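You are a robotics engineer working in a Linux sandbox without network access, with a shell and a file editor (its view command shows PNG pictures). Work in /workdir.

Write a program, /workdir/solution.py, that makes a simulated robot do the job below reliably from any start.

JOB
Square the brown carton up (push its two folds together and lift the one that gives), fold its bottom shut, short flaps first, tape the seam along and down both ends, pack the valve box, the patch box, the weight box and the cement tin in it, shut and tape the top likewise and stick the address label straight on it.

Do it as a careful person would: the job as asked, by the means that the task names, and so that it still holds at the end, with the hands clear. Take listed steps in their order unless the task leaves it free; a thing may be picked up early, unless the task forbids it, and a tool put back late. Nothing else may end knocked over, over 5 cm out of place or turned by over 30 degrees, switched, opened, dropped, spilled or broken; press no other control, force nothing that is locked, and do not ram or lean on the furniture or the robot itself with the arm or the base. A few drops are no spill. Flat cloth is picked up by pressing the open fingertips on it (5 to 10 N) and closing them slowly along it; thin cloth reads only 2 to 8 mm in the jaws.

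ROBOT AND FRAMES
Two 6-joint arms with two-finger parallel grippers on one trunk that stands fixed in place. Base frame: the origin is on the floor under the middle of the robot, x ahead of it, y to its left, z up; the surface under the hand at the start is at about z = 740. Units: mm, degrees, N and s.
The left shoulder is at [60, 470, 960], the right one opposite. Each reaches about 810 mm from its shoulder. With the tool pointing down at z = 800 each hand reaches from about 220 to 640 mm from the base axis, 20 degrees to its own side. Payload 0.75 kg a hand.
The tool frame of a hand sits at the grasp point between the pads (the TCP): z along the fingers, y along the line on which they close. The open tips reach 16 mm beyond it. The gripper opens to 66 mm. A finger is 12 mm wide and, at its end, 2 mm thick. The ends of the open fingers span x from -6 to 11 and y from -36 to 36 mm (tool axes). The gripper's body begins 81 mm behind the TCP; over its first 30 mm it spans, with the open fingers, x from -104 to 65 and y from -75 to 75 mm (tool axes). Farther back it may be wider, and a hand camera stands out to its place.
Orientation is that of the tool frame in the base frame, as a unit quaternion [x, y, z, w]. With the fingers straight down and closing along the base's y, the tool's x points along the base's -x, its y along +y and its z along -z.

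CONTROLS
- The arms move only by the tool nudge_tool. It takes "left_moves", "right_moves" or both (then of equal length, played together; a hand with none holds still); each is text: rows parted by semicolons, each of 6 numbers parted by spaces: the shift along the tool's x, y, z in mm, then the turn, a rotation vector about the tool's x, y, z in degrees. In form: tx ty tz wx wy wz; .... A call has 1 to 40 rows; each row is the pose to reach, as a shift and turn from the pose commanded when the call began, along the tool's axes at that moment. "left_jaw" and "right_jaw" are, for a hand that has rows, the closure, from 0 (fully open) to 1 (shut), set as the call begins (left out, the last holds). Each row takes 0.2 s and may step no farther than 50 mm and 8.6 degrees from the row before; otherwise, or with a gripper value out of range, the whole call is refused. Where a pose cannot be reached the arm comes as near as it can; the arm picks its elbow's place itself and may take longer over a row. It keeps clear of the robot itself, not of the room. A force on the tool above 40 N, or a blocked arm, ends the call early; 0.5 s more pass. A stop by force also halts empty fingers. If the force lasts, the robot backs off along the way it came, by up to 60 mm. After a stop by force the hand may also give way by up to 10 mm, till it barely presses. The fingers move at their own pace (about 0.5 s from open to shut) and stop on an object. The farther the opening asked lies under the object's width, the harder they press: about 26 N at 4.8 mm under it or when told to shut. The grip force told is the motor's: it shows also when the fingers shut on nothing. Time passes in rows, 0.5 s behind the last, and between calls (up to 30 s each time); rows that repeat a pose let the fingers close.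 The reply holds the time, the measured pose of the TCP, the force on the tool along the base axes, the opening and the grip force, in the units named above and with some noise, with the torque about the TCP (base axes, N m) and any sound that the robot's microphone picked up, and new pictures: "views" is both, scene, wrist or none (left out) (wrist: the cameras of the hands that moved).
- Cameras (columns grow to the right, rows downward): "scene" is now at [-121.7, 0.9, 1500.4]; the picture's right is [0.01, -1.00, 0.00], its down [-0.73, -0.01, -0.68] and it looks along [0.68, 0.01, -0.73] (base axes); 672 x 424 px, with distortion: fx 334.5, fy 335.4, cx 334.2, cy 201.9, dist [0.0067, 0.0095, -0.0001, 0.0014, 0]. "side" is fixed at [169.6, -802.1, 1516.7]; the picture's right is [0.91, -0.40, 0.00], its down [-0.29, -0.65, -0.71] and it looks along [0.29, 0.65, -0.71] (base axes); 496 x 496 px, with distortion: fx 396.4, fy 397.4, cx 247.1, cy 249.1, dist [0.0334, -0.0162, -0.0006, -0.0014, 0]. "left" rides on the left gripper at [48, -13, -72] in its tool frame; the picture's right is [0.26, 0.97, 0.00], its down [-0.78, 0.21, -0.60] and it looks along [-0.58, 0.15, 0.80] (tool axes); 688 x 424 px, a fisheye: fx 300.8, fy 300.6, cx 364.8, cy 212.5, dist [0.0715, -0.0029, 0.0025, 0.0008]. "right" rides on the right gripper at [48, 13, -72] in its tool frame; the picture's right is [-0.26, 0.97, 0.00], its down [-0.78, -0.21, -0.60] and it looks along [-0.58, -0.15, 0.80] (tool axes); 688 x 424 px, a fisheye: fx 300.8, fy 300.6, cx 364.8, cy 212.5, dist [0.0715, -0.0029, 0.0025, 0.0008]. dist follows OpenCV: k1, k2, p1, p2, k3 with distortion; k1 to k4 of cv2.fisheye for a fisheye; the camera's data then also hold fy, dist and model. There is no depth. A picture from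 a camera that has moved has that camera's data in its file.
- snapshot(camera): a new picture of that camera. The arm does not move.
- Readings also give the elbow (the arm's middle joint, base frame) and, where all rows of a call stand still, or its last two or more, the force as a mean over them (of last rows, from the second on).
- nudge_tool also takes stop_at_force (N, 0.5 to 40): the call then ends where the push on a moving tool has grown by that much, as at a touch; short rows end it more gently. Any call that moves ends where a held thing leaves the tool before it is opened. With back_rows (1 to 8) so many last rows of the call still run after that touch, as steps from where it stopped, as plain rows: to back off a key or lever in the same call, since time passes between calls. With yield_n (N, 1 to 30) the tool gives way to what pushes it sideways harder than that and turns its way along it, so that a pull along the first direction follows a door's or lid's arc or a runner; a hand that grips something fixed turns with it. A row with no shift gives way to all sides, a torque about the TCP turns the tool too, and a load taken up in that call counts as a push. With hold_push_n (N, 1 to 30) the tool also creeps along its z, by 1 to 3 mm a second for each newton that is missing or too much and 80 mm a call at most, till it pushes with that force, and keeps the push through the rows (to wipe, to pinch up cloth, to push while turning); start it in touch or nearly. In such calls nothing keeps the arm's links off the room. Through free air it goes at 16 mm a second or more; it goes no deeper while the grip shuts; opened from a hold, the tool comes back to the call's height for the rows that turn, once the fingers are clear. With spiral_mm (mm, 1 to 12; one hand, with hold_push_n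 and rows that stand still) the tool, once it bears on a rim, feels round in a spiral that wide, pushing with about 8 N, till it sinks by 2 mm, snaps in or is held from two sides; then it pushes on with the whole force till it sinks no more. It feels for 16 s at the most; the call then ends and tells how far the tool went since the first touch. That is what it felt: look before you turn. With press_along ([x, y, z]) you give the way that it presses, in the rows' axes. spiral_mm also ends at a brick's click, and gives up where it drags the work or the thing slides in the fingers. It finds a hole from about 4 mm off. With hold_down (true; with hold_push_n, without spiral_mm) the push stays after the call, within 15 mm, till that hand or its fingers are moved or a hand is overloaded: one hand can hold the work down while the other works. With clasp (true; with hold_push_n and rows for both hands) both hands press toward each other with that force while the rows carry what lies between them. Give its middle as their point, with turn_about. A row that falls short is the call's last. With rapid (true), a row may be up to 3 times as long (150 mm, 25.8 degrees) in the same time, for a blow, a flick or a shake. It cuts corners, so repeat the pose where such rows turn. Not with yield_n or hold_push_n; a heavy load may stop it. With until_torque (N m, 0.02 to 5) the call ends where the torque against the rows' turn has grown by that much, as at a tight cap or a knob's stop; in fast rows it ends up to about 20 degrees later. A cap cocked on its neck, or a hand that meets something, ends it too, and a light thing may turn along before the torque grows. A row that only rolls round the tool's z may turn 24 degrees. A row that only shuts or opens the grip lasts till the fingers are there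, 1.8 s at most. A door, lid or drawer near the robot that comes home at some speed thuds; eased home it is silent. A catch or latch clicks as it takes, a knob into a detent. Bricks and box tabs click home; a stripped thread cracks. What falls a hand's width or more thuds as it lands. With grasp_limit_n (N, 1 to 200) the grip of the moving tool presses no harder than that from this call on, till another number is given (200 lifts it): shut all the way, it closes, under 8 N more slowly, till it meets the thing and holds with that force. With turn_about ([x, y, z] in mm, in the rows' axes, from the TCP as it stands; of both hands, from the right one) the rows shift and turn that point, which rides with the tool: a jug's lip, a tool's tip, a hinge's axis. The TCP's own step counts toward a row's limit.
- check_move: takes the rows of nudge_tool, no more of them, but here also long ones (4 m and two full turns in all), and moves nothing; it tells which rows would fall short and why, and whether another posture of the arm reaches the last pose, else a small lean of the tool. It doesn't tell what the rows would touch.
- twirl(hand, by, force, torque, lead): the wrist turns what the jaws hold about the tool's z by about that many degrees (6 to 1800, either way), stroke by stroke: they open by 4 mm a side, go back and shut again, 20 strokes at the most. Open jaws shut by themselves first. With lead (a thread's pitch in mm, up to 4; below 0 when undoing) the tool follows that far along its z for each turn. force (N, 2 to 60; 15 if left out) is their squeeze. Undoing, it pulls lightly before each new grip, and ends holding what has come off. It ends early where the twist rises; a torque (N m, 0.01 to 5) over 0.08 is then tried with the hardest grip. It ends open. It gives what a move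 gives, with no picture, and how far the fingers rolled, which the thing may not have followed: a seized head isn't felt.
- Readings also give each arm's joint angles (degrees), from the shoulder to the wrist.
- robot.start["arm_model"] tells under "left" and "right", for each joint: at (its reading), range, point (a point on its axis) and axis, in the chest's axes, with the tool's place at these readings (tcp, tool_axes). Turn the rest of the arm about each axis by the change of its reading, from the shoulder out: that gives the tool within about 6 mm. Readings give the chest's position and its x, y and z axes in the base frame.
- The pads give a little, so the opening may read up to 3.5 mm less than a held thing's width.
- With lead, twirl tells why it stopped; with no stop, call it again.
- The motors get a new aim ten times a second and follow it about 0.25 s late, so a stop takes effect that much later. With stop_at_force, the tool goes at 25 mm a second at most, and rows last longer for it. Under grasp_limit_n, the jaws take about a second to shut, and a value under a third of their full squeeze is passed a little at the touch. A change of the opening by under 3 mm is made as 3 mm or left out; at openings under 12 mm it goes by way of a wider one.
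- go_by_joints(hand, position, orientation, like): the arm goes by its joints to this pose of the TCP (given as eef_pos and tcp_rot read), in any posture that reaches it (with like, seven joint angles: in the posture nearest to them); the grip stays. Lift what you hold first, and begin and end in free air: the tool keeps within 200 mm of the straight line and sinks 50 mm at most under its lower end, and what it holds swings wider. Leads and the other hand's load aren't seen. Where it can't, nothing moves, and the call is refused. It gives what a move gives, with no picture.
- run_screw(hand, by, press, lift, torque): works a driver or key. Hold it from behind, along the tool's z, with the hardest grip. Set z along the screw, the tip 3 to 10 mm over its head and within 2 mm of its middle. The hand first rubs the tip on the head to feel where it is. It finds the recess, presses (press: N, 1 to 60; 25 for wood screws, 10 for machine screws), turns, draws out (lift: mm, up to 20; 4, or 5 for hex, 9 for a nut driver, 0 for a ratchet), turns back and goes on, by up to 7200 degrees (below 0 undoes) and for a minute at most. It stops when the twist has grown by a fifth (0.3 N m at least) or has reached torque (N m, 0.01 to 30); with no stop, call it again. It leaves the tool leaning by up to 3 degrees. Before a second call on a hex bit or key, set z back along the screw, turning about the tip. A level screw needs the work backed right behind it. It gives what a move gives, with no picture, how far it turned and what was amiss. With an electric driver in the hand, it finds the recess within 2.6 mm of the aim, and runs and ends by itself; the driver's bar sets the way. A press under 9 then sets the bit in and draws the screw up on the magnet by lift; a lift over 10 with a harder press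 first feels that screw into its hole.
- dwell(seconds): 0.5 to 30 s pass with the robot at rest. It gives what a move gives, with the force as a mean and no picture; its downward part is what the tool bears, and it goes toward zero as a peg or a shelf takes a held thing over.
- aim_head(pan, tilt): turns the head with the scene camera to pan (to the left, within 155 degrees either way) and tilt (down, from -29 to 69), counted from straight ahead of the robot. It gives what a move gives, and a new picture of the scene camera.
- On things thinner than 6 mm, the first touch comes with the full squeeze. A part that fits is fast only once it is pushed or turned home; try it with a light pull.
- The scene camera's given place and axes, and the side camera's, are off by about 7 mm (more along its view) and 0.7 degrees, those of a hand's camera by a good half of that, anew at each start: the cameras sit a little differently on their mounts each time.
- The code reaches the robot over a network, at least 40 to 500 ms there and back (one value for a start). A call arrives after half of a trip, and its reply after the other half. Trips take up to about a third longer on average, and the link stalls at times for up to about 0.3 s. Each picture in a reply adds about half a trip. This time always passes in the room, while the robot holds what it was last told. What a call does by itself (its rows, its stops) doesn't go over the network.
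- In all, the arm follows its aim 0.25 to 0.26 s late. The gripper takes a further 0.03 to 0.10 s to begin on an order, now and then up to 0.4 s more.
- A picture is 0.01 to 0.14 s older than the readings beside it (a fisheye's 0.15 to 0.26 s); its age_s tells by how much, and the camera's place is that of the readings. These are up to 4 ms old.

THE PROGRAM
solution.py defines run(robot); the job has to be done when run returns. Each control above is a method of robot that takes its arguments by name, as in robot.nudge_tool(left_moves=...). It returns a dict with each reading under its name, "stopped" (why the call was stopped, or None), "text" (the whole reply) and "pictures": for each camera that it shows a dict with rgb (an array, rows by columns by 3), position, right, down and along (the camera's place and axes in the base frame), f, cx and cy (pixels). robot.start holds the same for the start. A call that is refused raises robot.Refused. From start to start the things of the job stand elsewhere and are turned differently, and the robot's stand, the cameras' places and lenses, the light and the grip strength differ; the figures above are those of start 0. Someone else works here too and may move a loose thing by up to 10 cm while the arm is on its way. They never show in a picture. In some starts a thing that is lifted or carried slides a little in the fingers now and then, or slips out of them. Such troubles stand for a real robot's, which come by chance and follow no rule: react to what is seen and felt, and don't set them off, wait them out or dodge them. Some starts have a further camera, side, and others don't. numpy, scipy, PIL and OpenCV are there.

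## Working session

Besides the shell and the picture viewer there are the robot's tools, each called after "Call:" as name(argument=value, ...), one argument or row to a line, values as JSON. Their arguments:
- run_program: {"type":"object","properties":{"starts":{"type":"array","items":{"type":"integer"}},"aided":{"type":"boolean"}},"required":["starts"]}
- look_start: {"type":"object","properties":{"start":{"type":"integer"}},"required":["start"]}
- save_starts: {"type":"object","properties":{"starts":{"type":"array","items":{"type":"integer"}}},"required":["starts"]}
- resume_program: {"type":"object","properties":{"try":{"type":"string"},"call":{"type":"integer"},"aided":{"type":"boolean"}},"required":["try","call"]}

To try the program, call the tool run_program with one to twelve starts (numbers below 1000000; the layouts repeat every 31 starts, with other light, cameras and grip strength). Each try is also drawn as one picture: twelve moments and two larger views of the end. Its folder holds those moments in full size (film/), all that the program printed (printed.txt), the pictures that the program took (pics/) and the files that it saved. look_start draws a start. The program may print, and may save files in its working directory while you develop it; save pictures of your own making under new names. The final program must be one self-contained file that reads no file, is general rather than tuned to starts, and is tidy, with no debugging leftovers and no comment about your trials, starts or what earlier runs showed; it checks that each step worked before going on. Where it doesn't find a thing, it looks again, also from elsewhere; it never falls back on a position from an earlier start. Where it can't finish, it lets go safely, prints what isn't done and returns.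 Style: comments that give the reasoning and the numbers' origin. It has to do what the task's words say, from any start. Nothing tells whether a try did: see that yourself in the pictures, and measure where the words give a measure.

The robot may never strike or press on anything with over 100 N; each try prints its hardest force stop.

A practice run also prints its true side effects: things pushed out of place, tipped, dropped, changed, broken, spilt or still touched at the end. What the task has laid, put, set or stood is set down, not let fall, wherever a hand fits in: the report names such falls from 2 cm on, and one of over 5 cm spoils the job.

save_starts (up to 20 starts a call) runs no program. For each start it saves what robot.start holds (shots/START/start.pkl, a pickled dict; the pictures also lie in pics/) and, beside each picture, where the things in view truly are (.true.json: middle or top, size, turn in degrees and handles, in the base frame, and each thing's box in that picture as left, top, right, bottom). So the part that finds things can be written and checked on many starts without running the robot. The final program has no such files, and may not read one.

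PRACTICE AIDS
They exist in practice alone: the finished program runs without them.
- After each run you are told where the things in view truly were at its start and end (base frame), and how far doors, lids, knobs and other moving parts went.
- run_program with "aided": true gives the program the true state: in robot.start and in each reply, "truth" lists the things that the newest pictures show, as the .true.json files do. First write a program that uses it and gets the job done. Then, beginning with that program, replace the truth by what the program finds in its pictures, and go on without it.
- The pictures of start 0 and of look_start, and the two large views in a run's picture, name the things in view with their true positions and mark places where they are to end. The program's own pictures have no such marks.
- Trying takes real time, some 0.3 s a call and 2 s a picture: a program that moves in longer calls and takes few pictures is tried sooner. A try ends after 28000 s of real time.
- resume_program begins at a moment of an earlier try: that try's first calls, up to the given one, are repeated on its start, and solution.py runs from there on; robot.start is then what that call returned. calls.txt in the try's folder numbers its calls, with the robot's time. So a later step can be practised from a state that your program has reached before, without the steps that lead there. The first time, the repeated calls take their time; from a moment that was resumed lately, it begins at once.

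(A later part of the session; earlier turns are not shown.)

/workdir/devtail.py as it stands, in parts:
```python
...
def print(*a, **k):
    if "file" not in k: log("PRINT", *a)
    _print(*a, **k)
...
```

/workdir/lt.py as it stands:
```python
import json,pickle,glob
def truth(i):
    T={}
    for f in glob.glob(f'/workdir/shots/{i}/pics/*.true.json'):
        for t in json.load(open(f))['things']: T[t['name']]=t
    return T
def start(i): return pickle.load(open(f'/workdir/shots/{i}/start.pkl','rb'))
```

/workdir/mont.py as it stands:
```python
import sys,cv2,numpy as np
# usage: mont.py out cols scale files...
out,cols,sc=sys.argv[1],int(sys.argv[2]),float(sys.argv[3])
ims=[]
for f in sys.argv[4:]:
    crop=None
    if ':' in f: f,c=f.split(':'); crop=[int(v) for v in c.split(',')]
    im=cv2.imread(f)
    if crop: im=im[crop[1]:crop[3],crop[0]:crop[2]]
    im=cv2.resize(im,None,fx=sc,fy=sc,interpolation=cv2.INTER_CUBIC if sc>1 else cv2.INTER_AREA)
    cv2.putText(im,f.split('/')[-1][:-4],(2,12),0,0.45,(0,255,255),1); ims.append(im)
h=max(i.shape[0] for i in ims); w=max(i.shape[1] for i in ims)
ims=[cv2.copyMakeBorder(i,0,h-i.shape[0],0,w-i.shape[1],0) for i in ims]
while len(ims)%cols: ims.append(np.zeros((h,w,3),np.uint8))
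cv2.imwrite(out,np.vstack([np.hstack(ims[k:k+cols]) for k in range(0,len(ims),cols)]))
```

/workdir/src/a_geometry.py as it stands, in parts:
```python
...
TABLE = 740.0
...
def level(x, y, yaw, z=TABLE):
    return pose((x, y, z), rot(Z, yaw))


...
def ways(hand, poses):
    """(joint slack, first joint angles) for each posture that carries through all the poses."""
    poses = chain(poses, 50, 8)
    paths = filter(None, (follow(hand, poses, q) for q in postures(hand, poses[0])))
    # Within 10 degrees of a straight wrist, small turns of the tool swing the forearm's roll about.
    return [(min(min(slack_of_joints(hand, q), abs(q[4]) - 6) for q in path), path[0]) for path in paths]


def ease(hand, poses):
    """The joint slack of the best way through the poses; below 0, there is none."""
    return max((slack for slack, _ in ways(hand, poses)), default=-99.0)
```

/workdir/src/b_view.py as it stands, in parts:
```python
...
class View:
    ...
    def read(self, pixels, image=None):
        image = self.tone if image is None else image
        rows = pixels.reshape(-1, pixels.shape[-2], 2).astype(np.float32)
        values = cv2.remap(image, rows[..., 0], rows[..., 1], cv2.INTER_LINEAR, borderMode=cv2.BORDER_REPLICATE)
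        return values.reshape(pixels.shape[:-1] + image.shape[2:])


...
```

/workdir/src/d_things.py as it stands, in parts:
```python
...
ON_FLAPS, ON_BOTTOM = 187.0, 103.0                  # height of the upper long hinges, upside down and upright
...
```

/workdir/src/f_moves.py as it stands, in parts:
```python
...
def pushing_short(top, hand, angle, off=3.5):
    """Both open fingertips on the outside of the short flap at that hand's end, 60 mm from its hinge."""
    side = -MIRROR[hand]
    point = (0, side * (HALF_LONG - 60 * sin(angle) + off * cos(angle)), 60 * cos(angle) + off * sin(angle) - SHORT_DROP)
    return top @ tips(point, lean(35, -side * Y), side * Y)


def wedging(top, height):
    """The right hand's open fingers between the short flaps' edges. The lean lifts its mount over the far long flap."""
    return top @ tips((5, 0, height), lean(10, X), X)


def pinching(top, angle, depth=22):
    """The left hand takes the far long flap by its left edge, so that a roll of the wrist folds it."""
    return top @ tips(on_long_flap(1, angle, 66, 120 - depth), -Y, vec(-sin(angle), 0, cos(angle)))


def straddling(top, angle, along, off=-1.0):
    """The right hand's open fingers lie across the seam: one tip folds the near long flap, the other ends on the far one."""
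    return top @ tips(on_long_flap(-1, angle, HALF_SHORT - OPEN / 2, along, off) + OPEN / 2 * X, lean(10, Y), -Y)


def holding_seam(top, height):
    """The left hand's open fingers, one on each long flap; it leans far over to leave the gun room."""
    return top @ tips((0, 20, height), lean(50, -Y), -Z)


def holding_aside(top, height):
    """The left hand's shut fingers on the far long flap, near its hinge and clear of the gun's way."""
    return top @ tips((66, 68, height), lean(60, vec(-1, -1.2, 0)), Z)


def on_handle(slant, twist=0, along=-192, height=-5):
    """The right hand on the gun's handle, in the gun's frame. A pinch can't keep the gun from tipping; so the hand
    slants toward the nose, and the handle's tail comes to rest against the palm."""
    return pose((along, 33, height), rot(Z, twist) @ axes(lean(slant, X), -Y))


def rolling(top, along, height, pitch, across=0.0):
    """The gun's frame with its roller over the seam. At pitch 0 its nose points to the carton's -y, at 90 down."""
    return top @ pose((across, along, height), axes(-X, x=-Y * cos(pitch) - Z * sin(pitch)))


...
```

```bash
cd /workdir && cat x2.py x3.py devtail.py build.py mock.py last.sh; cat t12.py
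```

```text
def true_gun():
    t = Spy.T.get("red tape gun")
    if not t: return "no gun"
    c, h = (at(inv(JOB.bot.arm[R].pose), np.array(p) + (5, -4.5, 0)) for p in (t["centre"], t["handles"][0])); d = c - h
    phi = math.degrees(math.atan2(d[2], d[0])); slip = math.degrees(math.asin(-d[1] / norm(d))) - 10
    r = axes(lean(phi, X), -Y).T @ rot(Z, slip)
    G = pose(h - r @ vec(-235, 34, 0), r)
    return "phi %.1f slip %.1f tcp %s roller %s" % (phi, slip, inv(G)[:3, 3], (inv(JOB.top) @ JOB.bot.arm[R].pose @ G)[:3, 3])
def experiment(J):
    bot = J.bot; right = bot.arm[R]
    bot.clear_off(R)
    log(J.see_standing((90, 90, 90, 90))); g = find_gun(bot.see()); log("gun", g[:3, 3], yaw_of(g)); J.note_gun(g)
    def paths(tw):
        tool = J.gun @ on_handle(12, tw)
        return [shifted(tool, J.gun[:3, :3] @ (60, 10, 150)), backed(tool, 60), tool, shifted(tool, 170 * Z)]
    tw = max((0, 4, -4, 8, -8, 12, -12), key=lambda tw: min(8, max([s for s, q in ways(R, paths(tw)) if q[4] > 0], default=-99)))
    log("twist", tw)
    bot.travel(R, paths(tw), 1); bot.grip({R: OPEN}, 2)
    v = bot.see(R); g = find_gun(v); log("gun", g is not None and (g[:3, 3], yaw_of(g)), Spy.T.get("red tape gun"))
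    if g is not None: J.note_gun(g)
    p = paths(tw)
    bot.move({R: p[1]}); bot.settle(R); bot.see(R)
    bot.move({R: p[2]}, mm=12); bot.settle(R); bot.see(R)
    bot.grip({R: 0}, 7, grasp_limit_n=14); rep("grip", [R])
    bot.move({R: p[3]}, mm=12, rest=2); bot.see(); log(true_gun()); bot.see(R)
    bot.grip({R: 0}, 4, grasp_limit_n=200); rep("grip", [R]); bot.see(); log(true_gun()); bot.see(R)
    H = on_handle(47, 0, -196, -10)
    right.load = placed(inv(H), GUN_BALLS); del J.room.solids["gun"]
    J.room.solids["back"] = [Solid(np.eye(4), (J.room.front + 422, -1200, 0), (1200, 900, 1150))]
    P = lambda *a: rolling(J.top, *a) @ H
    bot.travel(R, [P(-200, 20, 135), P(-175, -45, 145)], 1); bot.grip({R: 0}, 2); bot.see(); log(true_gun()); bot.see(R); rep()

def held(J, tag=""):
    bot = J.bot; v = bot.see(R); m = held_gun_model(bot.arm[R].pose)
    x, s = max((fit_edges([v], m, g, (4, 5, 5, 5), (24, 12, 6, 3)) for g in grid((37, 43, 49), range(-16, 13, 4), (-196,), (-20, -14, -8))), key=lambda f: f[1])
    G = inv(J.top) @ bot.arm[R].pose @ inv(on_handle(*x))
    log(tag, "held", x, "%.2f" % s, "roller", G[:3, 3], "lag", J.top[:3, :3].T @ (bot.arm[R].pose - bot.arm[R].aim)[:3, 3], "F", J.top[:3, :3].T @ bot.arm[R].force, "w", bot.arm[R].width)
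    return x

def experiment(J):
    bot = J.bot; right = bot.arm[R]; top = J.top; way = top[:3, 1]
    H = on_handle(*held(J))
    def go(*pts, **k):
        bot.heard.clear()
        bot.move({R: [rolling(top, *p) @ H for p in pts]}, **{"mm": 8, "deg": 4, **k})
        log(pts[-1], "lag", top[:3, :3].T @ (right.pose - right.aim)[:3, 3], right.width, "L", at(inv(top), bot.arm[L].pose[:3, 3]))
        return "rip" in bot.heard
    bot.shift({L: -25 * Z}, mm=8); rep("", [L])
    go((-150, -29, 155), mm=20); bot.settle(R); H = on_handle(*held(J)); bot.shift({L: -8 * way})
    for y in range(-131, -105, -(-3)):
        if go((y, -29, 155), mm=4): break
    y += 2
    for k in range(4):
        if go((y + 3 * k, -6, 155), mm=4): break
    held(J); kt()
    go((-150, 5, 150), (-140, 38, 115), (-113, 35, 90)); bot.settle(R); H = on_handle(*held(J))
    for z in range(14, -10, -2):
        if go((-113, z, 90), mm=5): break
    z -= 4
    go((-113, z, 90), (-35, z, 90)); held(J)
    bot.shift({L: 110 * Z}, mm=15); bot.grip({L: 0}, 1)
    bot.travel(L, [holding_aside(top, 50), holding_aside(top, -35)]); bot.move({L: holding_aside(top, -40)}, mm=8); rep("", [L])
    go((114, z, 90)); held(J); go((122, 30, 85), (148, 20, 55), (152, 0, 12)); H = on_handle(*held(J)); go((148, -6, 12)); bot.settle(R); held(J)
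    bot.shift({L: 8 * way})
    for y in range(131, 105, -3):
        if go((y, -6 + (y - 131) / 3, 12), mm=4): break
    held(J)
    for k in range(3):
        if go((y - 2 - 3 * k, -29 - k, 12), mm=4): break
    held(J); kt()
    go((150, -25, 25), (160, 0, 50)); go((165, 110, 70), mm=12)
    bot.shift({L: 100 * Z}, mm=15)
    bot.travel(R, [rolling(top, -200, 120, 100) @ H], 1)
    bot.grip({L: OPEN}, 1); bot.travel(L, [eye_at(L, at(top, (0, 260, 90)), at(top, (0, 122, -20)), -Z)]); bot.grip({L: OPEN}, 2); bot.see(L); bot.call("snapshot", camera="side"); kt()


# ======== development harness (not part of the final program)
import base64, pickle, time, traceback, zlib
np.set_printoptions(precision=1, suppress=True, linewidth=220)
LOG = open("log.txt", "w")
def log(*a):
    print("#%d" % Spy.n, *a, file=LOG); LOG.flush()
class Spy:
    n = 0; T = {}
    def __init__(s, robot):
        s.r = robot; s.start = robot.start; s.Refused = robot.Refused; s.note(robot.start)
    def note(s, o):
        if o.get("pictures") and "truth" in o:
            Spy.T = {t["name"] + ("2" if t["name"] == "spare tape roll" and t["centre"][1] < -100 else ""): t for t in o["truth"]}
            pickle.dump(Spy.T, open("truth%03d.pkl" % Spy.n, "wb"))
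    def __getattr__(s, name):
        def f(**k):
            try: o = getattr(s.r, name)(**k)
            except s.r.Refused as e:
                log("REFUSED", name, str(e)[:200]); raise
            Spy.n += 1; s.note(o)
            extra = [l for l in o["text"].split("\n") if not l.startswith(("t:", "left_", "right_", "chest", "head", "left joints", "right joints", "taken", "stop", "picture", "scene", "left:", "right:"))]
            if extra or o.get("stopped"): log(name, str(o.get("stopped") or "")[:160], " | ".join(extra)[:200])
            return o
        return f
def freeze(o):
    if isinstance(o, (Spy, View)): return None
    if isinstance(o, dict): return {k: freeze(v) for k, v in o.items() if k != "reply"}
    if type(o) in (list, tuple): return type(o)(freeze(v) for v in o)
    if type(o).__name__ in globals() and hasattr(o, "__dict__"): return {"__class__": type(o).__name__, **freeze(vars(o))}
    return o
def thaw(o):
    if isinstance(o, dict):
        d = {k: thaw(v) for k, v in o.items() if k != "__class__"}
        if "__class__" not in o: return d
        c = globals()[o["__class__"]]; x = c.__new__(c); vars(x).update(d); return x
    if type(o) in (list, tuple): return type(o)(thaw(v) for v in o)
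    return o
def truth_carton(T):
    th = None
    for n, s in (("left", 1), ("right", 1), ("back", -1)):
        t = T.get("brown carton %s wall" % n)
        if t: th = t["now"] if s > 0 else 180 - t["now"]
    if th is None: th = 90
    c, s = cos(th), sin(th)
    v = vec(-c, s, 0); n = vec(s, c, 0)
    mid = {"front": -85 * v - 1.75 * Y, "back": 85 * v + 1.75 * Y, "left": 120 * X + 1.75 * n, "right": -120 * X - 1.75 * n}
    a, b = [], []
    for k, m in mid.items():
        t = T.get("brown carton" if k == "front" else "brown carton %s wall" % k)
        if t: a.append(m); b.append(t["centre"])
        for e, sg in (("top", 1), ("bottom", -1)):
            t = T.get("brown carton %s %s flap" % (k, e))
            if t: a.append(m + sg * Z * (51 if k in ("front", "back") else 47)); b.append(t["pivot"])
    if len(a) < 3: return None, th
    a, b = np.array(a), np.array(b, float)
    r = Rotation.align_vectors(b - b.mean(0), a - a.mean(0))[0].as_matrix()
    return pose(b.mean(0) - r @ a.mean(0), r), th
def carton_words():
    T = Spy.T; K, th = truth_carton(T)
    if K is None: return "no carton in truth"
    fl = " ".join("%s%s=%d" % (k[0] if k != "back" else "k", e[0], T["brown carton %s %s flap" % (k, e)]["now"]) for e in ("bottom", "top") for k in ("left", "right", "front", "back") if "brown carton %s %s flap" % (k, e) in T)
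    return "K %s yaw %.1f l_z %.2f h_z %.2f th %.0f %s" % (K[:3, 3], wrap(yaw_of(K) - 90, 180), K[2, 0], K[2, 2], th, fl)
def rep(tag="", hands=(L, R)):
    for h in hands:
        a = JOB.bot.arm[h]
        log(tag, h[0], "at", a.pose[:3, 3], "err", a.pose[:3, 3] - a.aim[:3, 3], logr(a.pose[:3, :3] @ a.aim[:3, :3].T), "F", a.force, "w", a.width)
def kt(tag=""):
    JOB.bot.see(); log(tag, carton_words())
_see = Bot.see
def see(self, camera="scene"):
    v = _see(self, camera)
    cv2.imwrite("s%03d_%s.png" % (Spy.n, camera), v.rgb[:, :, ::-1])
    pickle.dump(({k: x for k, x in vars(v).items() if k not in ("rgb", "tone")}, self.casts[camera], {h: a.pose for h, a in self.arm.items()}), open("s%03d_%s.pkl" % (Spy.n, camera), "wb"))
    return v
Bot.see = see
_print = print
def print(*a, **k):
    if "file" not in k: log("PRINT", *a)
    _print(*a, **k)
def run(robot):
    global JOB
    spy = Spy(robot); first = 0
    if RESUME:
        first, Spy.n, zero, state = pickle.loads(zlib.decompress(base64.b64decode(RESUME)))
        ZERO.update(zero); JOB = thaw(state); JOB.bot.robot = spy; JOB.bot.heard = []; JOB.bot.take(robot.start)
    else:
        JOB = Job(spy)
    steps = JOB.steps()
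    names = [s.__name__ for _, s in steps]
    for k in range(first, len(steps)):
        if k >= STOP: break
        t0 = time.process_time()
        try:
            steps[k][1]()
        except Exception as e:
            log("FAILED", k, names[k], repr(e), [(f.name, f.lineno) for f in traceback.extract_tb(e.__traceback__)][1:])
            _print("FAILED", k, names[k], repr(e)[:200])
            if isinstance(e, Trouble) and LETGO: JOB.let_go()
            return
        log("=== done", k, names[k], "cpu %.0f" % (time.process_time() - t0), "t", JOB.bot.reply.get("t"))
        pickle.dump((k + 1, Spy.n, dict(ZERO), freeze(JOB)), open("stage%02d.pkl" % (k + 1), "wb"))
    if "experiment" in globals():
        try: experiment(JOB)
        except Exception as e:
            log("FAILED experiment", repr(e), [(f.name, f.lineno) for f in traceback.extract_tb(e.__traceback__)][1:])
        pickle.dump((min(STOP, len(steps)), Spy.n, dict(ZERO), freeze(JOB)), open("stage99.pkl", "wb"))
# build.py final | build.py dev [stop=K] [from=RUN[_start]:STAGE] [exp=file] [letgo=1]
import sys,glob,pickle,base64,zlib,re
src=''.join(open(f).read() for f in sorted(glob.glob('/workdir/src/*.py')))
opt=dict(a.split('=') for a in sys.argv[2:])
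if sys.argv[1]=='final':
    # lines that end in "# dev" are logging for development only
    src=''.join(l for l in src.splitlines(True) if not l.rstrip().endswith('# dev'))
else:
    res=None
    if 'from' in opt:
        r,k=opt['from'].split(':'); d=glob.glob('/workdir/runs/%s*'%r); assert len(d)==1,d
        b=open('%s/stage%02d.pkl'%(d[0],int(k)),'rb').read(); res=base64.b64encode(zlib.compress(b))
        print('resume try',d[0].split('/')[-1],'call',pickle.loads(b)[1])
    src+=open('/workdir/devtail.py').read()+'RESUME = %r\nSTOP = %s\nLETGO = %s\n'%(res,opt.get('stop',99),opt.get('letgo',0))
    if 'exp' in opt: src+=open(opt['exp']).read()
open('/workdir/solution.py','w').write(src); compile(src,'solution.py','exec'); print(len(src.splitlines()),'lines')
# offline check of the planning on the 31 layouts (start pictures, uncalibrated)
exec(open('t0.py').read())
class Spy: T={}; n=0
def log(*a):
    if VERB or a[0]=='plan': print(*a,end=' ')
def carton_words(): return ''
VERB=0
def job_for(n):
    v=load(f'shots/{n}/pics/000_scene'); T=truth(n); J=Job.__new__(Job); J.bot=Mover.__new__(Mover); J.bot.room=Room(); J.goods={}; J.packed=[]
    J.see_flat(v,(450,-20,0),(140,180),36)
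    t=T.get('brown carton'); off=np.zeros(3)
    if t: F=level(*t['centre'][:2],t['yaw']+90)@pose((0,121,0)); off[:2]=F[:2,3]-J.flat[:2,3]; J.flat=F
    v.pose[:3,3]+=off
    for name in GOODS:
        t=T.get(name); J.note_good(name,level(*t['centre'][:2],t['yaw']) if t else find_good(v,name,on_bench)[0][1])
    t=T['address label']; J.label=level(*t['centre'][:2],t['yaw']+90,815); J.room.solids['feeder']=feeder_solids(J.label)
    t=T.get('red tape gun'); g=level(*t['centre'][:2],t['yaw'],769)@pose((141.5,-50.5,0)) if t else find_gun(v)
    if g is None: print('no gun',n); g=J.flat@pose((170,-450,29),rot(Z,0))
    J.note_gun(g)
    t=T.get('spare tape roll'); 
    J.room.map_bench(v,[at(f,corners_of(k)) for k,f in J.goods.items()]+[at(J.label,block((-58,90),(-62,62),(-75,0))),at(g,np.vstack([ring(-105,59,56,(-29,29)),HANDLE,block((-180,12),(-12,32),(-29,26))]))])
    fr,le=J.room.front,J.room.left
    J.room.solids['spares']=[Solid(level(fr+215,y,0),(-57,-57,0),(57,57,50),57) for y in (le-100,le-1170)]
    return J
def sketch(J,n,s=0.25):
    im=np.full((int(480*s),int(1250*s),3),255,np.uint8); px=lambda p:(int((560-p[1])*s),int((700-p[0])*s))
    cv2.rectangle(im,px((J.room.front,J.room.left)),px((900,-900)),(200,200,200),1)
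    for b in J.sweep[::3]: im[min(im.shape[0]-1,max(0,px(b)[1])),min(im.shape[1]-1,max(0,px(b)[0]))]=(255,200,120)
    for k,ss in J.room.solids.items():
        for so in ss:
            if k in('stand','back'): continue
            h=so.half; P=at(inv(so.into),np.vstack([ring(i*h[0],j*h[1],so.round_by,[0],12) for i in(1,-1) for j in(1,-1)]))
            cv2.polylines(im,[cv2.convexHull(np.array([px(p) for p in P]))],True,{VALVE:(0,160,0),PATCH:(0,0,255),WEIGHT:(255,0,0),TIN:(0,200,200)}.get(k,(60,60,60)),1)
    cv2.putText(im,str(n),(2,12),0,0.4,(0,0,0)); im[0]=0; im[:,0]=0
    return im
if __name__=='__main__':
    ims=[]
    for n in ([int(a) for a in sys.argv[1:]] or range(31)):
        f=f'/tmp/job{n}.pkl'
        if not os.path.exists(f): pickle.dump(job_for(n),open(f,'wb'))
        J=pickle.load(open(f,'rb')); t0=time.time(); moved=[]
        def park(name):
            g,b,there=J.parking(name); moved.append(name[:3]); J.note_good(name,there)
        J.park=park
        try: J.make_room(); r='ok'
        except Trouble as e: r=str(e)
        if hasattr(J,'sweep'):
            sp=J.squaring_spot; print(n,r,moved,'%.0fs'%(time.time()-t0)); ims.append(sketch(J,n))
        else: print(n,r)
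    save(ims,'a',5)
#!/bin/bash
# last.sh [width] [grep -v pattern]
cd /workdir; D=$(ls -d runs/* | tail -1); ln -sfn $D cur; echo $D $(date +%H:%M); grep -vE "${2:-^$}" $D/log.txt 2>/dev/null | sed "s/ [lrfk][bt]=-\?[01]\b//g" | cut -c1-${1:-200}; grep -A8 Traceback $D/printed.txt | cut -c1-200
exec(open('mock.py').read().split("if __name__")[0])
H=on_handle(47,0,-196,-10)
for n in (3,25,29,20,14):
    J=pickle.load(open(f'/tmp/job{n}.pkl','rb')); g=J.gun; print(n,g[:2,3].round(),round(yaw_of(g)))
    for sl in (10,35,48):
        G0=on_handle(sl)
        print('  ',sl,[[q.round() for q in postures(R,t)][:1] for t in (g@pose((60,10,150))@G0,g@G0,shifted(g@G0,190*Z))])
```

```bash
cd /workdir && ./last.sh 220 | tail -60; cat t0.py; cat src/b_view.py | sed -n 1,300p
```

```text
runs/080_start0 05:02
#192  held [  48.6   -1.7 -195.9  -13.3] 0.81 roller [  -0.8 -205.2    8. ] lag [-0.3 -0.5 -5.5] F [-11.4  16.9  -8.8] w 21.8
#193  l at [ 369.  -175.7  938.1] err [ 5.9 -6.  57.6] [-4.4 -2.9 -0.6] F [-1.7  4.2 22.3] w 65.5
#194 (-150, -29, 155) lag [-1.7 -0.  -6. ] 21.8 L [-3.8 18.5 10.5]
#196  held [  48.3   -1.2 -195.8  -12.6] 0.78 roller [  -2.6 -149.5  -29.7] lag [-0.6  0.3 -2.6] F [-6.9  9.6 -2.2] w 21.8
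#198 nudge_tool  heard: rip
#198 (-131, -29, 155) lag [-1.5 -2.1 -3.9] 22.0 L [-6.8 10.7 11.1]
#199 (-129, -6, 155) lag [-2.2 -3.2 -5.4] 22.0 L [-6.8 10.4 10.7]
#200 nudge_tool  heard: rip
#200 (-126, -6, 155) lag [-2.5 -5.6 -5.1] 22.0 L [-6.8 10.4 10.7]
#201  held [  47.8   -2.  -194.7  -12.2] 0.76 roller [  -2.1 -134.1  -15.7] lag [-2.5 -5.6 -5.1] F [ 11.1 -23.3  -7.8] w 22.0
#202  K [ 376.8 -184.6  876.2] yaw 35.9 l_z 0.00 h_z -1.00 th 88 lb=90 rb=90 fb=90 kb=90
#203 (-113, 35, 90) lag [-1.4 -0.7 -5.4] 22.0 L [-5.5  9.7 10.8]
#205  held [  48.5   -2.2 -195.6  -12.5] 0.74 roller [  -0.5 -117.5   34.1] lag [ 0.1 -0.2 -0.5] F [ 3.8 -2.8 -6.5] w 22.0
#206 (-113, 14, 90) lag [ 0.2 -0.7 -2.6] 22.0 L [-5.5  9.7 10.8]
#207 (-113, 12, 90) lag [-0.3 -0.2 -0.8] 22.0 L [-5.5  9.7 10.8]
#208 nudge_tool  heard: rip
#208 (-113, 10, 90) lag [-0.8 -1.2  1.4] 22.0 L [-5.5  9.7 10.8]
#209 nudge_tool  heard: rip, rip
#209 (-35, 6, 90) lag [-0.7 -1.   5.6] 21.8 L [-5.5  9.4 11.6]
#210  held [  49.    -2.1 -195.3  -13.5] 0.75 roller [  2.5 -35.1  11.9] lag [-0.7 -1.   5.6] F [10.8 -3.1  8.5] w 21.8
#214  l at [403.  -87.5 943.8] err [ 6.3 -5.8 48.8] [-4.1 -1.8  0.7] F [-0.4  1.6 22.7] w 0.0
#215 nudge_tool  heard: rip, rip, rip
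#215 (114, 6, 90) lag [-1.1  3.9 -0.3] 22.0 L [76.3 70.1 15.8]
#216  held [  47.8   -1.1 -196.1  -13. ] 0.73 roller [ -5.7 124.9   6.8] lag [-1.1  3.9 -0.3] F [-9.2 -2.3 -8.4] w 22.0
#216 FAILED experiment Trouble("the right arm can't reach [ 195.   91. 1000.]") [('experiment', 1808), ('go', 1790), ('move', 716), ('send', 689)]
import json,glob,pickle,os,sys,time
for f in sorted(glob.glob('/workdir/src/*.py')): exec(compile(open(f).read(),f,'exec'))
from lt import truth
np.set_printoptions(precision=1,suppress=True,linewidth=200)
def load(f,cast=True):
    f=f[:-4] if f.endswith('.png') else f
    d=json.load(open(f+'.json')); d['rgb']=cv2.imread(f+'.png')[:,:,::-1].copy(); v=View(d)
    if cast: v.tone-=colour_cast([v])
    return v
def draw(v,lines,panels=(),im=None,col=(0,255,255),s=1):
    im=cv2.resize(v.rgb[:,:,::-1],None,fx=s,fy=s,interpolation=cv2.INTER_CUBIC) if im is None else im
    p,_=dots(np.array(lines),dot_counts(np.array(lines),7)); p=p[unhidden(v.eye,p,panels)]
    for u in (v.pixel(p)+0.5)*s:
        if 0<=u[0]<im.shape[1] and 0<=u[1]<im.shape[0]: im[int(u[1]),int(u[0])]=col
    return im
def save(ims,name='a',cols=None):
    cols=cols or len(ims); ims=list(ims)
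    h=max(i.shape[0] for i in ims); w=max(i.shape[1] for i in ims)
    ims=[cv2.copyMakeBorder(i,0,h-i.shape[0],0,w-i.shape[1],0) for i in ims]
    while len(ims)%cols: ims.append(np.zeros((h,w,3),np.uint8))
    cv2.imwrite(f'/workdir/v/{name}.png',np.vstack([np.hstack(ims[k:k+cols]) for k in range(0,len(ims),cols)]))
def crop(v,im,c,w=130,h=80,s=1):
    u=(v.pixel(np.array(c,float))*s).astype(int); w*=s; h*=s
    return cv2.copyMakeBorder(im,h,h,w,w,0)[max(0,u[1]):u[1]+2*h,max(0,u[0]):u[0]+2*w]
def survey(d):
    vs,casts,T=pickle.load(open(f'/workdir/runs/{d}/survey.pkl','rb')); out=[]
    names=[L,R]*2+['scene']+[L,R]*6+['scene']*9
    for w,name in zip(vs,names):
        v=View.__new__(View); vars(v).update(w); r,g,b=np.moveaxis(np.log(v.rgb.astype(np.float32)+4),2,0)
        v.tone=np.dstack([r-g,g-b,(r+g+b)/3])-casts[name]; v.name=name; out.append(v)
    A={}
    for f in sorted(glob.glob(f'/workdir/runs/{d}/truth*.pkl')): A.update(pickle.load(open(f,'rb')))
    return out,A
def shot(d,n):
    f=glob.glob(f'/workdir/runs/{d}*/s{n:03d}_*.pkl')[0]; w,cast,arms=pickle.load(open(f,'rb'))
    v=View.__new__(View); vars(v).update(w); v.rgb=cv2.imread(f[:-3]+'png')[:,:,::-1].copy()
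    r,g,b=np.moveaxis(np.log(v.rgb.astype(np.float32)+4),2,0); v.tone=np.dstack([r-g,g-b,(r+g+b)/3])-cast; v.arms=arms
    t=os.path.dirname(f)+f'/truth{n:03d}.pkl'; v.T=pickle.load(open(t,'rb')) if os.path.exists(t) else {}
    return v


# ---------------------------------------------------------------- pictures

# Colours are taken as (log R/G, log G/B, mean log): the first two hardly change with light and shade.
# The bench's wood is at this place when grey is at (0, 0); each camera's colour cast is reckoned from it.
WOOD = vec(0.20, 0.31)


class View:
    """One picture with its camera's model."""

    def __init__(self, picture):
        self.rgb = picture["rgb"]
        u, _, vt = np.linalg.svd(np.column_stack([picture["right"], picture["down"], picture["along"]]))
        self.pose = pose(picture["position"], u @ vt)
        self.f = vec(picture["f"], picture.get("fy", picture["f"]))
        self.c = vec(picture["cx"], picture["cy"])
        self.k = np.array(picture.get("dist", np.zeros(5)), float)
        self.fisheye = picture.get("model") == "fisheye"
        r, g, b = np.moveaxis(np.log(self.rgb.astype(np.float32) + 4), 2, 0)
        self.tone = np.dstack([r - g, g - b, (r + g + b) / 3])

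    @property
    def eye(self):
        return self.pose[:3, 3]

    def _bend(self, a):
        k = self.k
        return a * (1 + k[0] * a ** 2 + k[1] * a ** 4 + k[2] * a ** 6 + k[3] * a ** 8)

    def _warp(self, x, y):
        k = self.k
        r2 = np.minimum(x * x + y * y, 4.0)
        g = 1 + r2 * (k[0] + r2 * (k[1] + r2 * k[4]))
        return (x * g + 2 * k[2] * x * y + k[3] * (r2 + 2 * x * x),
                y * g + k[2] * (r2 + 2 * y * y) + 2 * k[3] * x * y)

    def pixel(self, points):
        x, y, z = np.moveaxis(at(inv(self.pose), points), -1, 0)
        if self.fisheye:
            r = np.hypot(x, y) + 1e-9
            g = self._bend(np.minimum(np.arctan2(r, z), 1.7)) / r
            u, v = x * g, y * g
        else:
            z = np.maximum(z, 1.0)
            u, v = self._warp(x / z, y / z)
        return np.stack([u, v], -1) * self.f + self.c

    def ray(self, pixels):
        u, v = np.moveaxis((np.asarray(pixels, float) - self.c) / self.f, -1, 0)
        if self.fisheye:
            a = r = np.hypot(u, v) + 1e-9
            for _ in range(12):
                a = a - 0.8 * (self._bend(a) - r)
            d = np.stack([u / r * np.sin(a), v / r * np.sin(a), np.cos(a)], -1)
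        else:
            x, y = u, v
            for _ in range(8):
                a, b = self._warp(x, y)
                x, y = x + u - a, y + v - b
            d = np.stack([x, y, np.ones_like(x)], -1)
            d /= np.linalg.norm(d, axis=-1, keepdims=True)
        return d @ self.pose[:3, :3].T

    def at_height(self, pixels, z):
        d = self.ray(pixels)
        return self.eye + d * ((z - self.eye[2]) / np.minimum(d[..., 2], -1e-3))[..., None]

    def holds(self, pixels, margin=2):
        return np.all((pixels > margin) & (pixels < vec(*self.rgb.shape[1::-1]) - 1 - margin), -1)

    def read(self, pixels, image=None):
        image = self.tone if image is None else image
        rows = pixels.reshape(-1, pixels.shape[-2], 2).astype(np.float32)
        values = cv2.remap(image, rows[..., 0], rows[..., 1], cv2.INTER_LINEAR, borderMode=cv2.BORDER_REPLICATE)
        return values.reshape(pixels.shape[:-1] + image.shape[2:])


def colour_cast(views):
    """What a camera adds to the tones, from the warm part of what it shows of the bench."""
    bench = grid(range(310, 620, 6), range(-700, 330, 6), [TABLE])
    tones = np.vstack([v.read(p[v.holds(p)]) for v in views for p in [v.pixel(bench)] if v.holds(p).any()])
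    wood = tones[tones[:, :2].sum(1) > 0.25]
    return (np.median(wood, 0) - vec(*WOOD, 0)).astype(np.float32)


def colour_mask(view, name):
    """Bounds between the printed colours and the wood, which lie 0.3 or more apart in tone."""
    u, v, light = np.moveaxis(cv2.GaussianBlur(view.tone, (0, 0), 0.6), 2, 0)
    return {"green": (u < -0.15) & (v > -0.02) & (light > -1.6),
            "blue": (u < -0.08) & (v < -0.2 + 0.3 * np.minimum(0, light + 1.2)),
            "red": (u > 0.36) & (v < 0.02 + 0.45 * u - 0.1 * u * u),
            "yellow": (v > 0.62) & (u < 0.04 + 0.25 * v) & (u > -0.1),
            "white": (light > 0.1) & (u < 0.13) & (u > -0.2) & (v < 0.16) & (v > -0.2),
            "wood": (np.abs(u - WOOD[0]) < 0.12) & (np.abs(v - WOOD[1]) < 0.17) & (light > -1.1)}[name]


def disc(size):
    return cv2.getStructuringElement(cv2.MORPH_ELLIPSE, (int(size) | 1,) * 2)


def blobs(view, name, with_print=0):
    """Outlines (pixels) of the patches of a colour. White that touches one and reaches no farther than with_print
    pixels from it is print, and belongs to it."""
    mask = colour_mask(view, name).astype(np.uint8)
    mask &= cv2.morphologyEx(mask, cv2.MORPH_OPEN, np.ones((2, 2), np.uint8))
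    if with_print:
        away = cv2.distanceTransform(1 - mask, cv2.DIST_L2, 3)
        whites, count = ndimage.label(colour_mask(view, "white"))
        index = np.arange(count + 1)
        belongs = (ndimage.minimum(away, whites, index) < 4.5) & (ndimage.maximum(away, whites, index) < with_print) & (index > 0)
        mask |= belongs[whites]
    count, groups = cv2.connectedComponents(cv2.dilate(mask, disc(5 if view.fisheye else 3)))
    groups *= mask
    found = [np.argwhere(groups == k)[:, ::-1] for k in np.flatnonzero(np.bincount(groups.ravel(), minlength=count) > 25) if k]
    return [cv2.convexHull(p.astype(np.int32))[:, 0].astype(float) for p in found]


def fit_outline(view, outline, shape, guesses, spread):
    """Fits a convex shape to a patch: in each of 24 directions both must reach equally far.

    shape(x) gives the shape's corners. Returns x and the mean miss in mm."""
    rays = view.ray(outline)
    frame = axes(rays.mean(0), view.pose[:3, 1])
    compass = ring(0, 0, 1, [0], 24)[:, :2].T

    def reach(directions):
        p = directions @ frame
        return (p[:, :2] / p[:, 2:] @ compass).max(0)

    seen = reach(rays) + 0.5 / view.f[0]
    far = norm(shape(guesses[0]).mean(0) - view.eye)
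    blur = max(1.0, 0.6 * far / view.f[0])

    def fit(x0):
        def misses(x):
            return np.r_[far * (reach(shape(x) - view.eye) - seen), (x - x0) / spread]
        result = least_squares(misses, x0, loss="soft_l1", f_scale=blur, max_nfev=30)
        return result.x, float(np.abs(result.fun[:24]).mean())

    return min((fit(np.array(x0, float)) for x0 in guesses), key=lambda f: f[1])


# ---------------------------------------------------------------- models of flat panels, fitted by their edges

def dots(lines, counts):
    """Points spread along lines (n x 2 x 3), and the lines' directions there."""
    which = np.repeat(np.arange(len(lines)), counts)
    share = np.concatenate([(np.arange(n) + 1.0) / (n + 1) for n in counts])[:, None]
    run = (lines[:, 1] - lines[:, 0])[which]
    return lines[which, 0] + share * run, run / np.linalg.norm(run, axis=1, keepdims=True)


def dot_counts(lines, step):
    return np.maximum(2, np.linalg.norm(lines[:, 1] - lines[:, 0], axis=1) // step).astype(int)


def unhidden(eye, points, panels):
    """Which points no panel (a parallelogram of four corners) hides. A panel doesn't hide what lies on it."""
    free = np.ones(len(points), bool)
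    sight = points - eye
    far = np.linalg.norm(sight, axis=1)
    for corner, a, _, b in panels:
        frame = np.linalg.inv(np.column_stack([a - corner, b - corner, unit(np.cross(a - corner, b - corner))]))
        e, d = frame @ (eye - corner), sight @ frame.T
        s = -e[2] / np.where(np.abs(d[:, 2]) < 1e-9, 1e-9, d[:, 2])
        hit = e[:2] + s[:, None] * d[:, :2]
        free &= ~((s > 0) & ((1 - s) * far > 6) & np.all((hit > 0) & (hit < 1), 1))
    return free


# Card against wood differs little in hue and card against card not at all, so hue counts double and light counts.
EDGE_WEIGHTS = np.float32([2.5, 1.5, 1.0])


def is_robot(tones):
    """The arms are dark and grey."""
    return (tones[..., 2] < -0.35) & (tones[..., 0] + tones[..., 1] < 0.2)


def across(view, points, along):
    pixels = view.pixel(points)
    d = view.pixel(points + along) - pixels
    d /= np.linalg.norm(d, axis=1, keepdims=True) + 1e-9
    return pixels, d, d[:, ::-1] * (-1, 1)


def edge_marks(view, pixels, tangent, normal, span):
    """Across each point: where the tone changes fastest (pixels off), and how much each such place counts."""
    steps = np.arange(-span - 3, span + 3.1)
    spots = (pixels[:, None, None] + steps[None, :, None, None] * normal[:, None, None]
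             + vec(-2, -1, 0, 1, 2)[None, None, :, None] * tangent[:, None, None])
    tones = view.read(spots.reshape(len(pixels), -1, 2)).reshape(len(pixels), len(steps), 5, 3).mean(2)
    slope = np.linalg.norm(ndimage.gaussian_filter1d(tones, 0.8, 1, order=1) * EDGE_WEIGHTS, axis=2)
    before, here, after = slope[:, 2:-4], slope[:, 3:-3], slope[:, 4:-2]
    peak = (here >= before) & (here > after)
    offsets = steps[3:-3] + np.clip((after - before) / (2 * (2 * here - before - after) + 1e-6), -0.5, 0.5)
    hidden = is_robot(tones[:, :-6]) & is_robot(tones[:, 6:])
    return offsets, peak * ~hidden * here ** 2 / (here ** 2 + 0.06 ** 2), ~hidden[:, span]


def fit_edges(views, model, x0, spread, spans=(8, 4, 2)):
    """Moves a model onto the edges in the pictures. model(x) gives its lines and its panels.

    Every edge near a model point pulls, in a window that narrows, so that wood grain and print are outvoted.
    Returns x and how well the visible points lie on edges (0 to 1)."""
    x0, spread = np.array(x0, float), np.array(spread, float)
    x, counts, support = x0.copy(), dot_counts(model(x0)[0], 7), 0.0
    for span in spans:
        lines, panels = model(x)
        points, along = dots(lines, counts)
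        moved = [dots(model(x + 0.1 * e)[0], counts)[0] for e in np.eye(len(x))]
        slopes, offsets, weights = [], [], []
        for view in views:
            pixels, tangent, normal = across(view, points, along)
            use = np.flatnonzero(unhidden(view.eye, points, panels) & view.holds(pixels, 4))
            if len(use):
                off, weight, free = edge_marks(view, pixels[use], tangent[use], normal[use], span)
                slope = np.column_stack([np.sum((view.pixel(m) - pixels) * normal, 1) / 0.1 for m in moved])
                slopes.append(slope[use][free])
                offsets.append(off[free])
                weights.append(weight[free])
        if sum(map(len, slopes)) < 15:
            return x, 0.0
        slopes, offsets, weights = np.vstack(slopes), np.vstack(offsets), np.vstack(weights)
        step = np.zeros(len(x))
        for width in np.geomspace(span / 2, max(0.8, span / 5), 10):
            pull = weights * np.exp(-0.5 * ((offsets - (slopes @ step)[:, None]) / width) ** 2)
            share = pull / (pull.sum(1, keepdims=True) + 0.25)
            # Neighbouring points see the same edge, so four of them count as one against the first guess.
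            firm, aim = share.sum(1) / (4 * width ** 2), (share * offsets).sum(1) / (4 * width ** 2)
            step = np.linalg.solve((slopes.T * firm) @ slopes + np.diag(spread ** -2),
                                   slopes.T @ aim + (x0 - x) / spread ** 2)
        x, support = x + step, float(pull.max(1).mean())
    return x, support


def edge_maps(view):
    """For eight directions, how strong an edge runs that way near each pixel; and how rough the picture is there."""
    tone = cv2.GaussianBlur(view.tone, (0, 0), 1.0) * EDGE_WEIGHTS
    gx, gy = cv2.Sobel(tone, -1, 1, 0) / 8, cv2.Sobel(tone, -1, 0, 1) / 8
    maps = []
    for k in range(8):
        c, s = cos(22.5 * k), sin(22.5 * k)
        net = np.linalg.norm(c * gx + s * gy, axis=2) - np.linalg.norm(c * gy - s * gx, axis=2)
        net = np.maximum(net, 0) ** 2
        maps.append(cv2.GaussianBlur(net / (net + 0.05 ** 2), (0, 0), 1.2))
    rough = cv2.GaussianBlur(np.hypot(gx[..., 2], gy[..., 2]), (0, 0), 1.5)
    warm = view.tone[..., 0] + view.tone[..., 1]
    rough = np.where(is_robot(view.tone), 0.5, np.maximum(rough / (rough + 0.015), warm < 0.2))
    return np.array(maps), rough


def search_edges(view, model, x0, reach, turn, keep=3):
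    """The best rough places (x, y and yaw, the first three of x) of a plain brown model: edges on its lines,
    and no texture on its panels."""
    maps, rough = edge_maps(view)
    limit = np.array(rough.shape[::-1]) - 1
    shifts = grid(np.arange(-reach[0], reach[0] + 1, 6), np.arange(-reach[1], reach[1] + 1, 6), [0])
    found = []
    for yaw in np.arange(-turn, turn + 1, 3):
        x = np.array(x0, float)
        x[2] += yaw
        lines, panels = model(x)
        points, along = dots(lines, dot_counts(lines, 22))
        use = unhidden(view.eye, points, panels)
        normal = across(view, points[use], along[use])[2]
        way = np.round(np.degrees(np.arctan2(normal[:, 1], normal[:, 0])) / 22.5).astype(int) % 8
        inner = np.array([c + i * (a - c) + j * (b - c) for c, a, _, b in panels for i in (0.15, 0.5, 0.85) for j in (0.2, 0.8)])
        inner = inner[unhidden(view.eye, inner, panels)]
        u, v = np.moveaxis(np.clip(view.pixel(shifts[:, None] + np.vstack([points[use], inner])) + 0.5, 0, limit).astype(int), 2, 0)
        n = len(way)
        score = maps[way, v[:, :n], u[:, :n]].mean(1) - 0.6 * rough[v[:, n:], u[:, n:]].mean(1)
        for k in np.argsort(-score)[:20]:
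            found.append((score[k], np.r_[x[:2] + shifts[k, :2], x[2:]]))
    best = []
    for _, x in sorted(found, key=lambda f: -f[0]):
        if len(best) < keep and all(norm((x - other)[:3] * (1, 1, 2)) > 13 for other in best):
            best.append(x)
    return best


def locate(view, model, guesses, reach, turn, spread):
    """Searches round each guess and fits the model. Returns x and its support."""
    fits = [fit_edges([view], model, x, spread, (5, 3)) for guess in guesses for x in search_edges(view, model, guess, reach, turn)]
    return max((fit_edges([view], model, x, spread, (4, 2, 2)) for x, _ in sorted(fits, key=lambda f: -f[1])[:2]), key=lambda f: f[1])
```

```bash
cd /workdir && ls cur cur/film | head -50; python3 mont.py a 2 1.3 start0/pics/000_side.png $(ls cur/film/* | tail -1)
```

```text
cur:
calls.txt
film
film.png
log.txt
pics
printed.txt
s192_right.pkl
s192_right.png
s196_right.pkl
s196_right.png
s201_right.pkl
s201_right.png
s202_scene.pkl
s202_scene.png
s205_right.pkl
s205_right.png
s210_right.pkl
s210_right.png
s216_right.pkl
s216_right.png
solution.py
stage99.pkl
truth000.pkl
truth192.pkl
truth196.pkl
truth201.pkl
truth202.pkl
truth205.pkl
truth210.pkl
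truth216.pkl

cur/film:
00_380s.png
01_380s.png
02_392s.png
03_392s.png
04_392s.png
05_392s.png
06_418s.png
07_418s.png
08_418s.png
09_418s.png
10_426s.png
11_426s.pngTraceback (most recent call last):
  File "/workdir/mont.py", line 15, in <module>
    cv2.imwrite(out,np.vstack([np.hstack(ims[k:k+cols]) for k in range(0,len(ims),cols)]))
    ~~~~~~~~~~~^^^^^^^^^^^^^^^^^^^^^^^^^^^^^^^^^^^^^^^^^^^^^^^^^^^^^^^^^^^^^^^^^^^^^^^^^^^
cv2.error: OpenCV(4.12.0) /io/opencv/modules/imgcodecs/src/loadsave.cpp:1051: error: (-2:Unspecified error) could not find a writer for the specified extension in function 'imwrite_'
```

View /workdir/v/a.png

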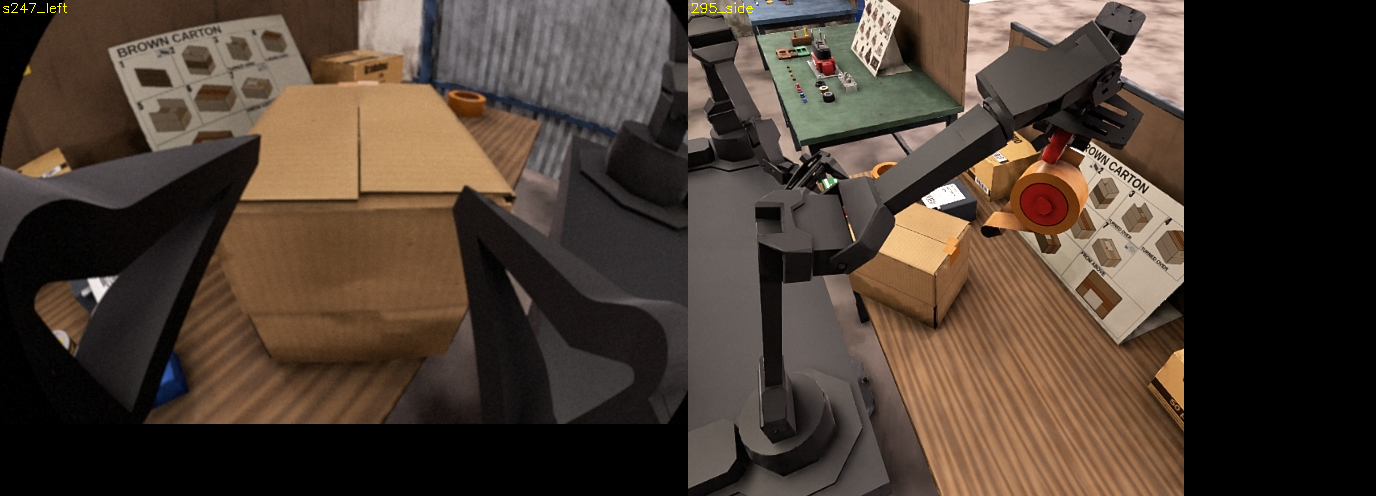

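```bash
cd /workdir && python3 mont.py v/a.png 2 1.2 start0/pics/000_side.png $(ls cur/film/* | tail -1)
```

```text
(no output)
```

View /workdir/v/a.png

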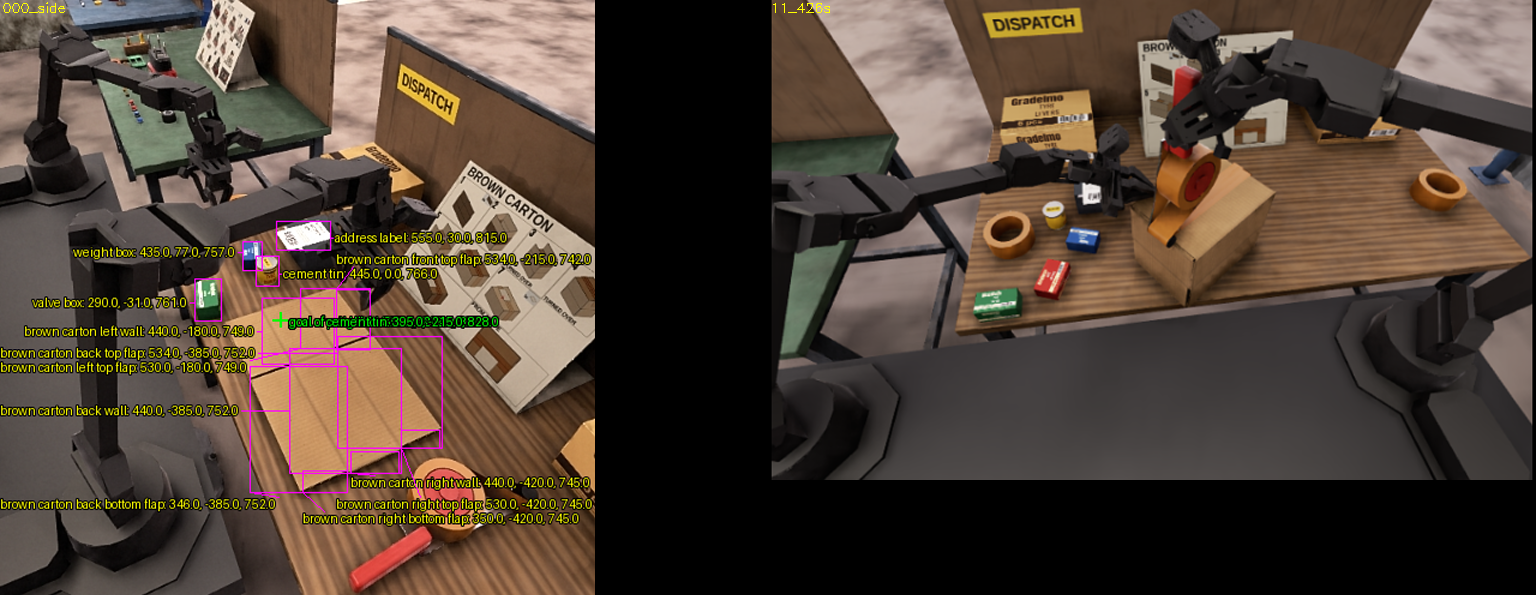

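```bash
cd /workdir && cat > t15.py <<'E'
exec(open('t0.py').read())
H=on_handle(48,-1.5,-196,-12.5)
def tape(top,p=10):
    return [rolling(top,*a)@H for a in ((-200,20,135),(-150,-29,155),(-122,-29,155),(-120,-6,155),(-150,5,150),(-140,38,115),(-113,35,90),(-113,0,90),(110,0,90),(122,30,85),(144,20,55),(144,0,p),(120,-6,p),(118,-30,p),(144,-25,25),(155,0,50),(160,110,70))]
def slacks(top):
    r={}
    r['tape']=max([s for s,q in ways(R,tape(top)) if q[4]>0],default=-99)
    for h in (L,R): r['short'+h[0]]=ease(h,[pushing_short(top,h,0,40)]+[pushing_short(top,h,a) for a in (0,40,80,120)])
    r['wedge']=ease(R,[wedging(top, 120), wedging(top, -33), straddling(top, 0, 60), straddling(top, 90, 60), straddling(top, 90, -45)])
    r['pinch']=ease(L,[pinching(top, 0, -45)] + [pinching(top, angle) for angle in (0, 40, 80)])
    r['seam']=ease(L,[holding_seam(top, 50), holding_seam(top, -55)])
    r['aside']=ease(L,[holding_aside(top, 50), holding_aside(top, -40)])
    return r
if __name__=='__main__':
  for x in (350,375,400,420):
    for y in (-170,-190,-210,-230):
        row=[]
        for psi in (30,36,42,48):
            a=[slacks(level(x,y,psi,TABLE+h)) for h in (ON_FLAPS,ON_BOTTOM)]
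            m={k:min(b[k] for b in a) for k in a[0]}; k=min(m,key=m.get)
            row.append('%6s %4.0f'%(k,m[k]))
        print(x,y,' | '.join(row))
E
python3 t15.py
```

```text
350 -170   tape  -99 |   tape  -99 |   tape    4 |   tape    4
350 -190   tape  -99 |   tape   -4 |   tape   10 |   tape  -99
350 -210   tape  -99 |   tape    5 |   seam    8 |   tape  -99
350 -230   tape   -0 |   seam    5 |   seam  -99 |   tape  -99
375 -170   tape  -99 |   tape  -99 |   tape    5 |   tape  -99
375 -190   tape  -99 |   tape   -2 |   tape    8 |   tape  -99
375 -210   tape  -99 |   tape    6 |   seam    6 |   tape  -99
375 -230   tape    1 |   seam  -99 |   tape  -99 |   tape  -99
400 -170   tape  -99 |   tape  -99 |   tape  -99 |   tape  -99
400 -190   tape  -99 |   tape   -1 |   tape  -99 |   tape  -99
400 -210   tape  -99 |   seam    5 |   tape  -99 |   tape  -99
400 -230 shortl  -99 | shortl  -99 |   tape  -99 |   tape  -99
420 -170   tape  -99 |   tape  -99 |   tape  -99 |   tape  -99
420 -190   tape  -99 |   tape   -0 |   tape  -99 |   tape  -99
420 -210   tape  -99 |   tape  -99 |   tape  -99 |   tape  -99
420 -230 shortl  -99 |   tape  -99 |   tape  -99 |   tape  -99
```

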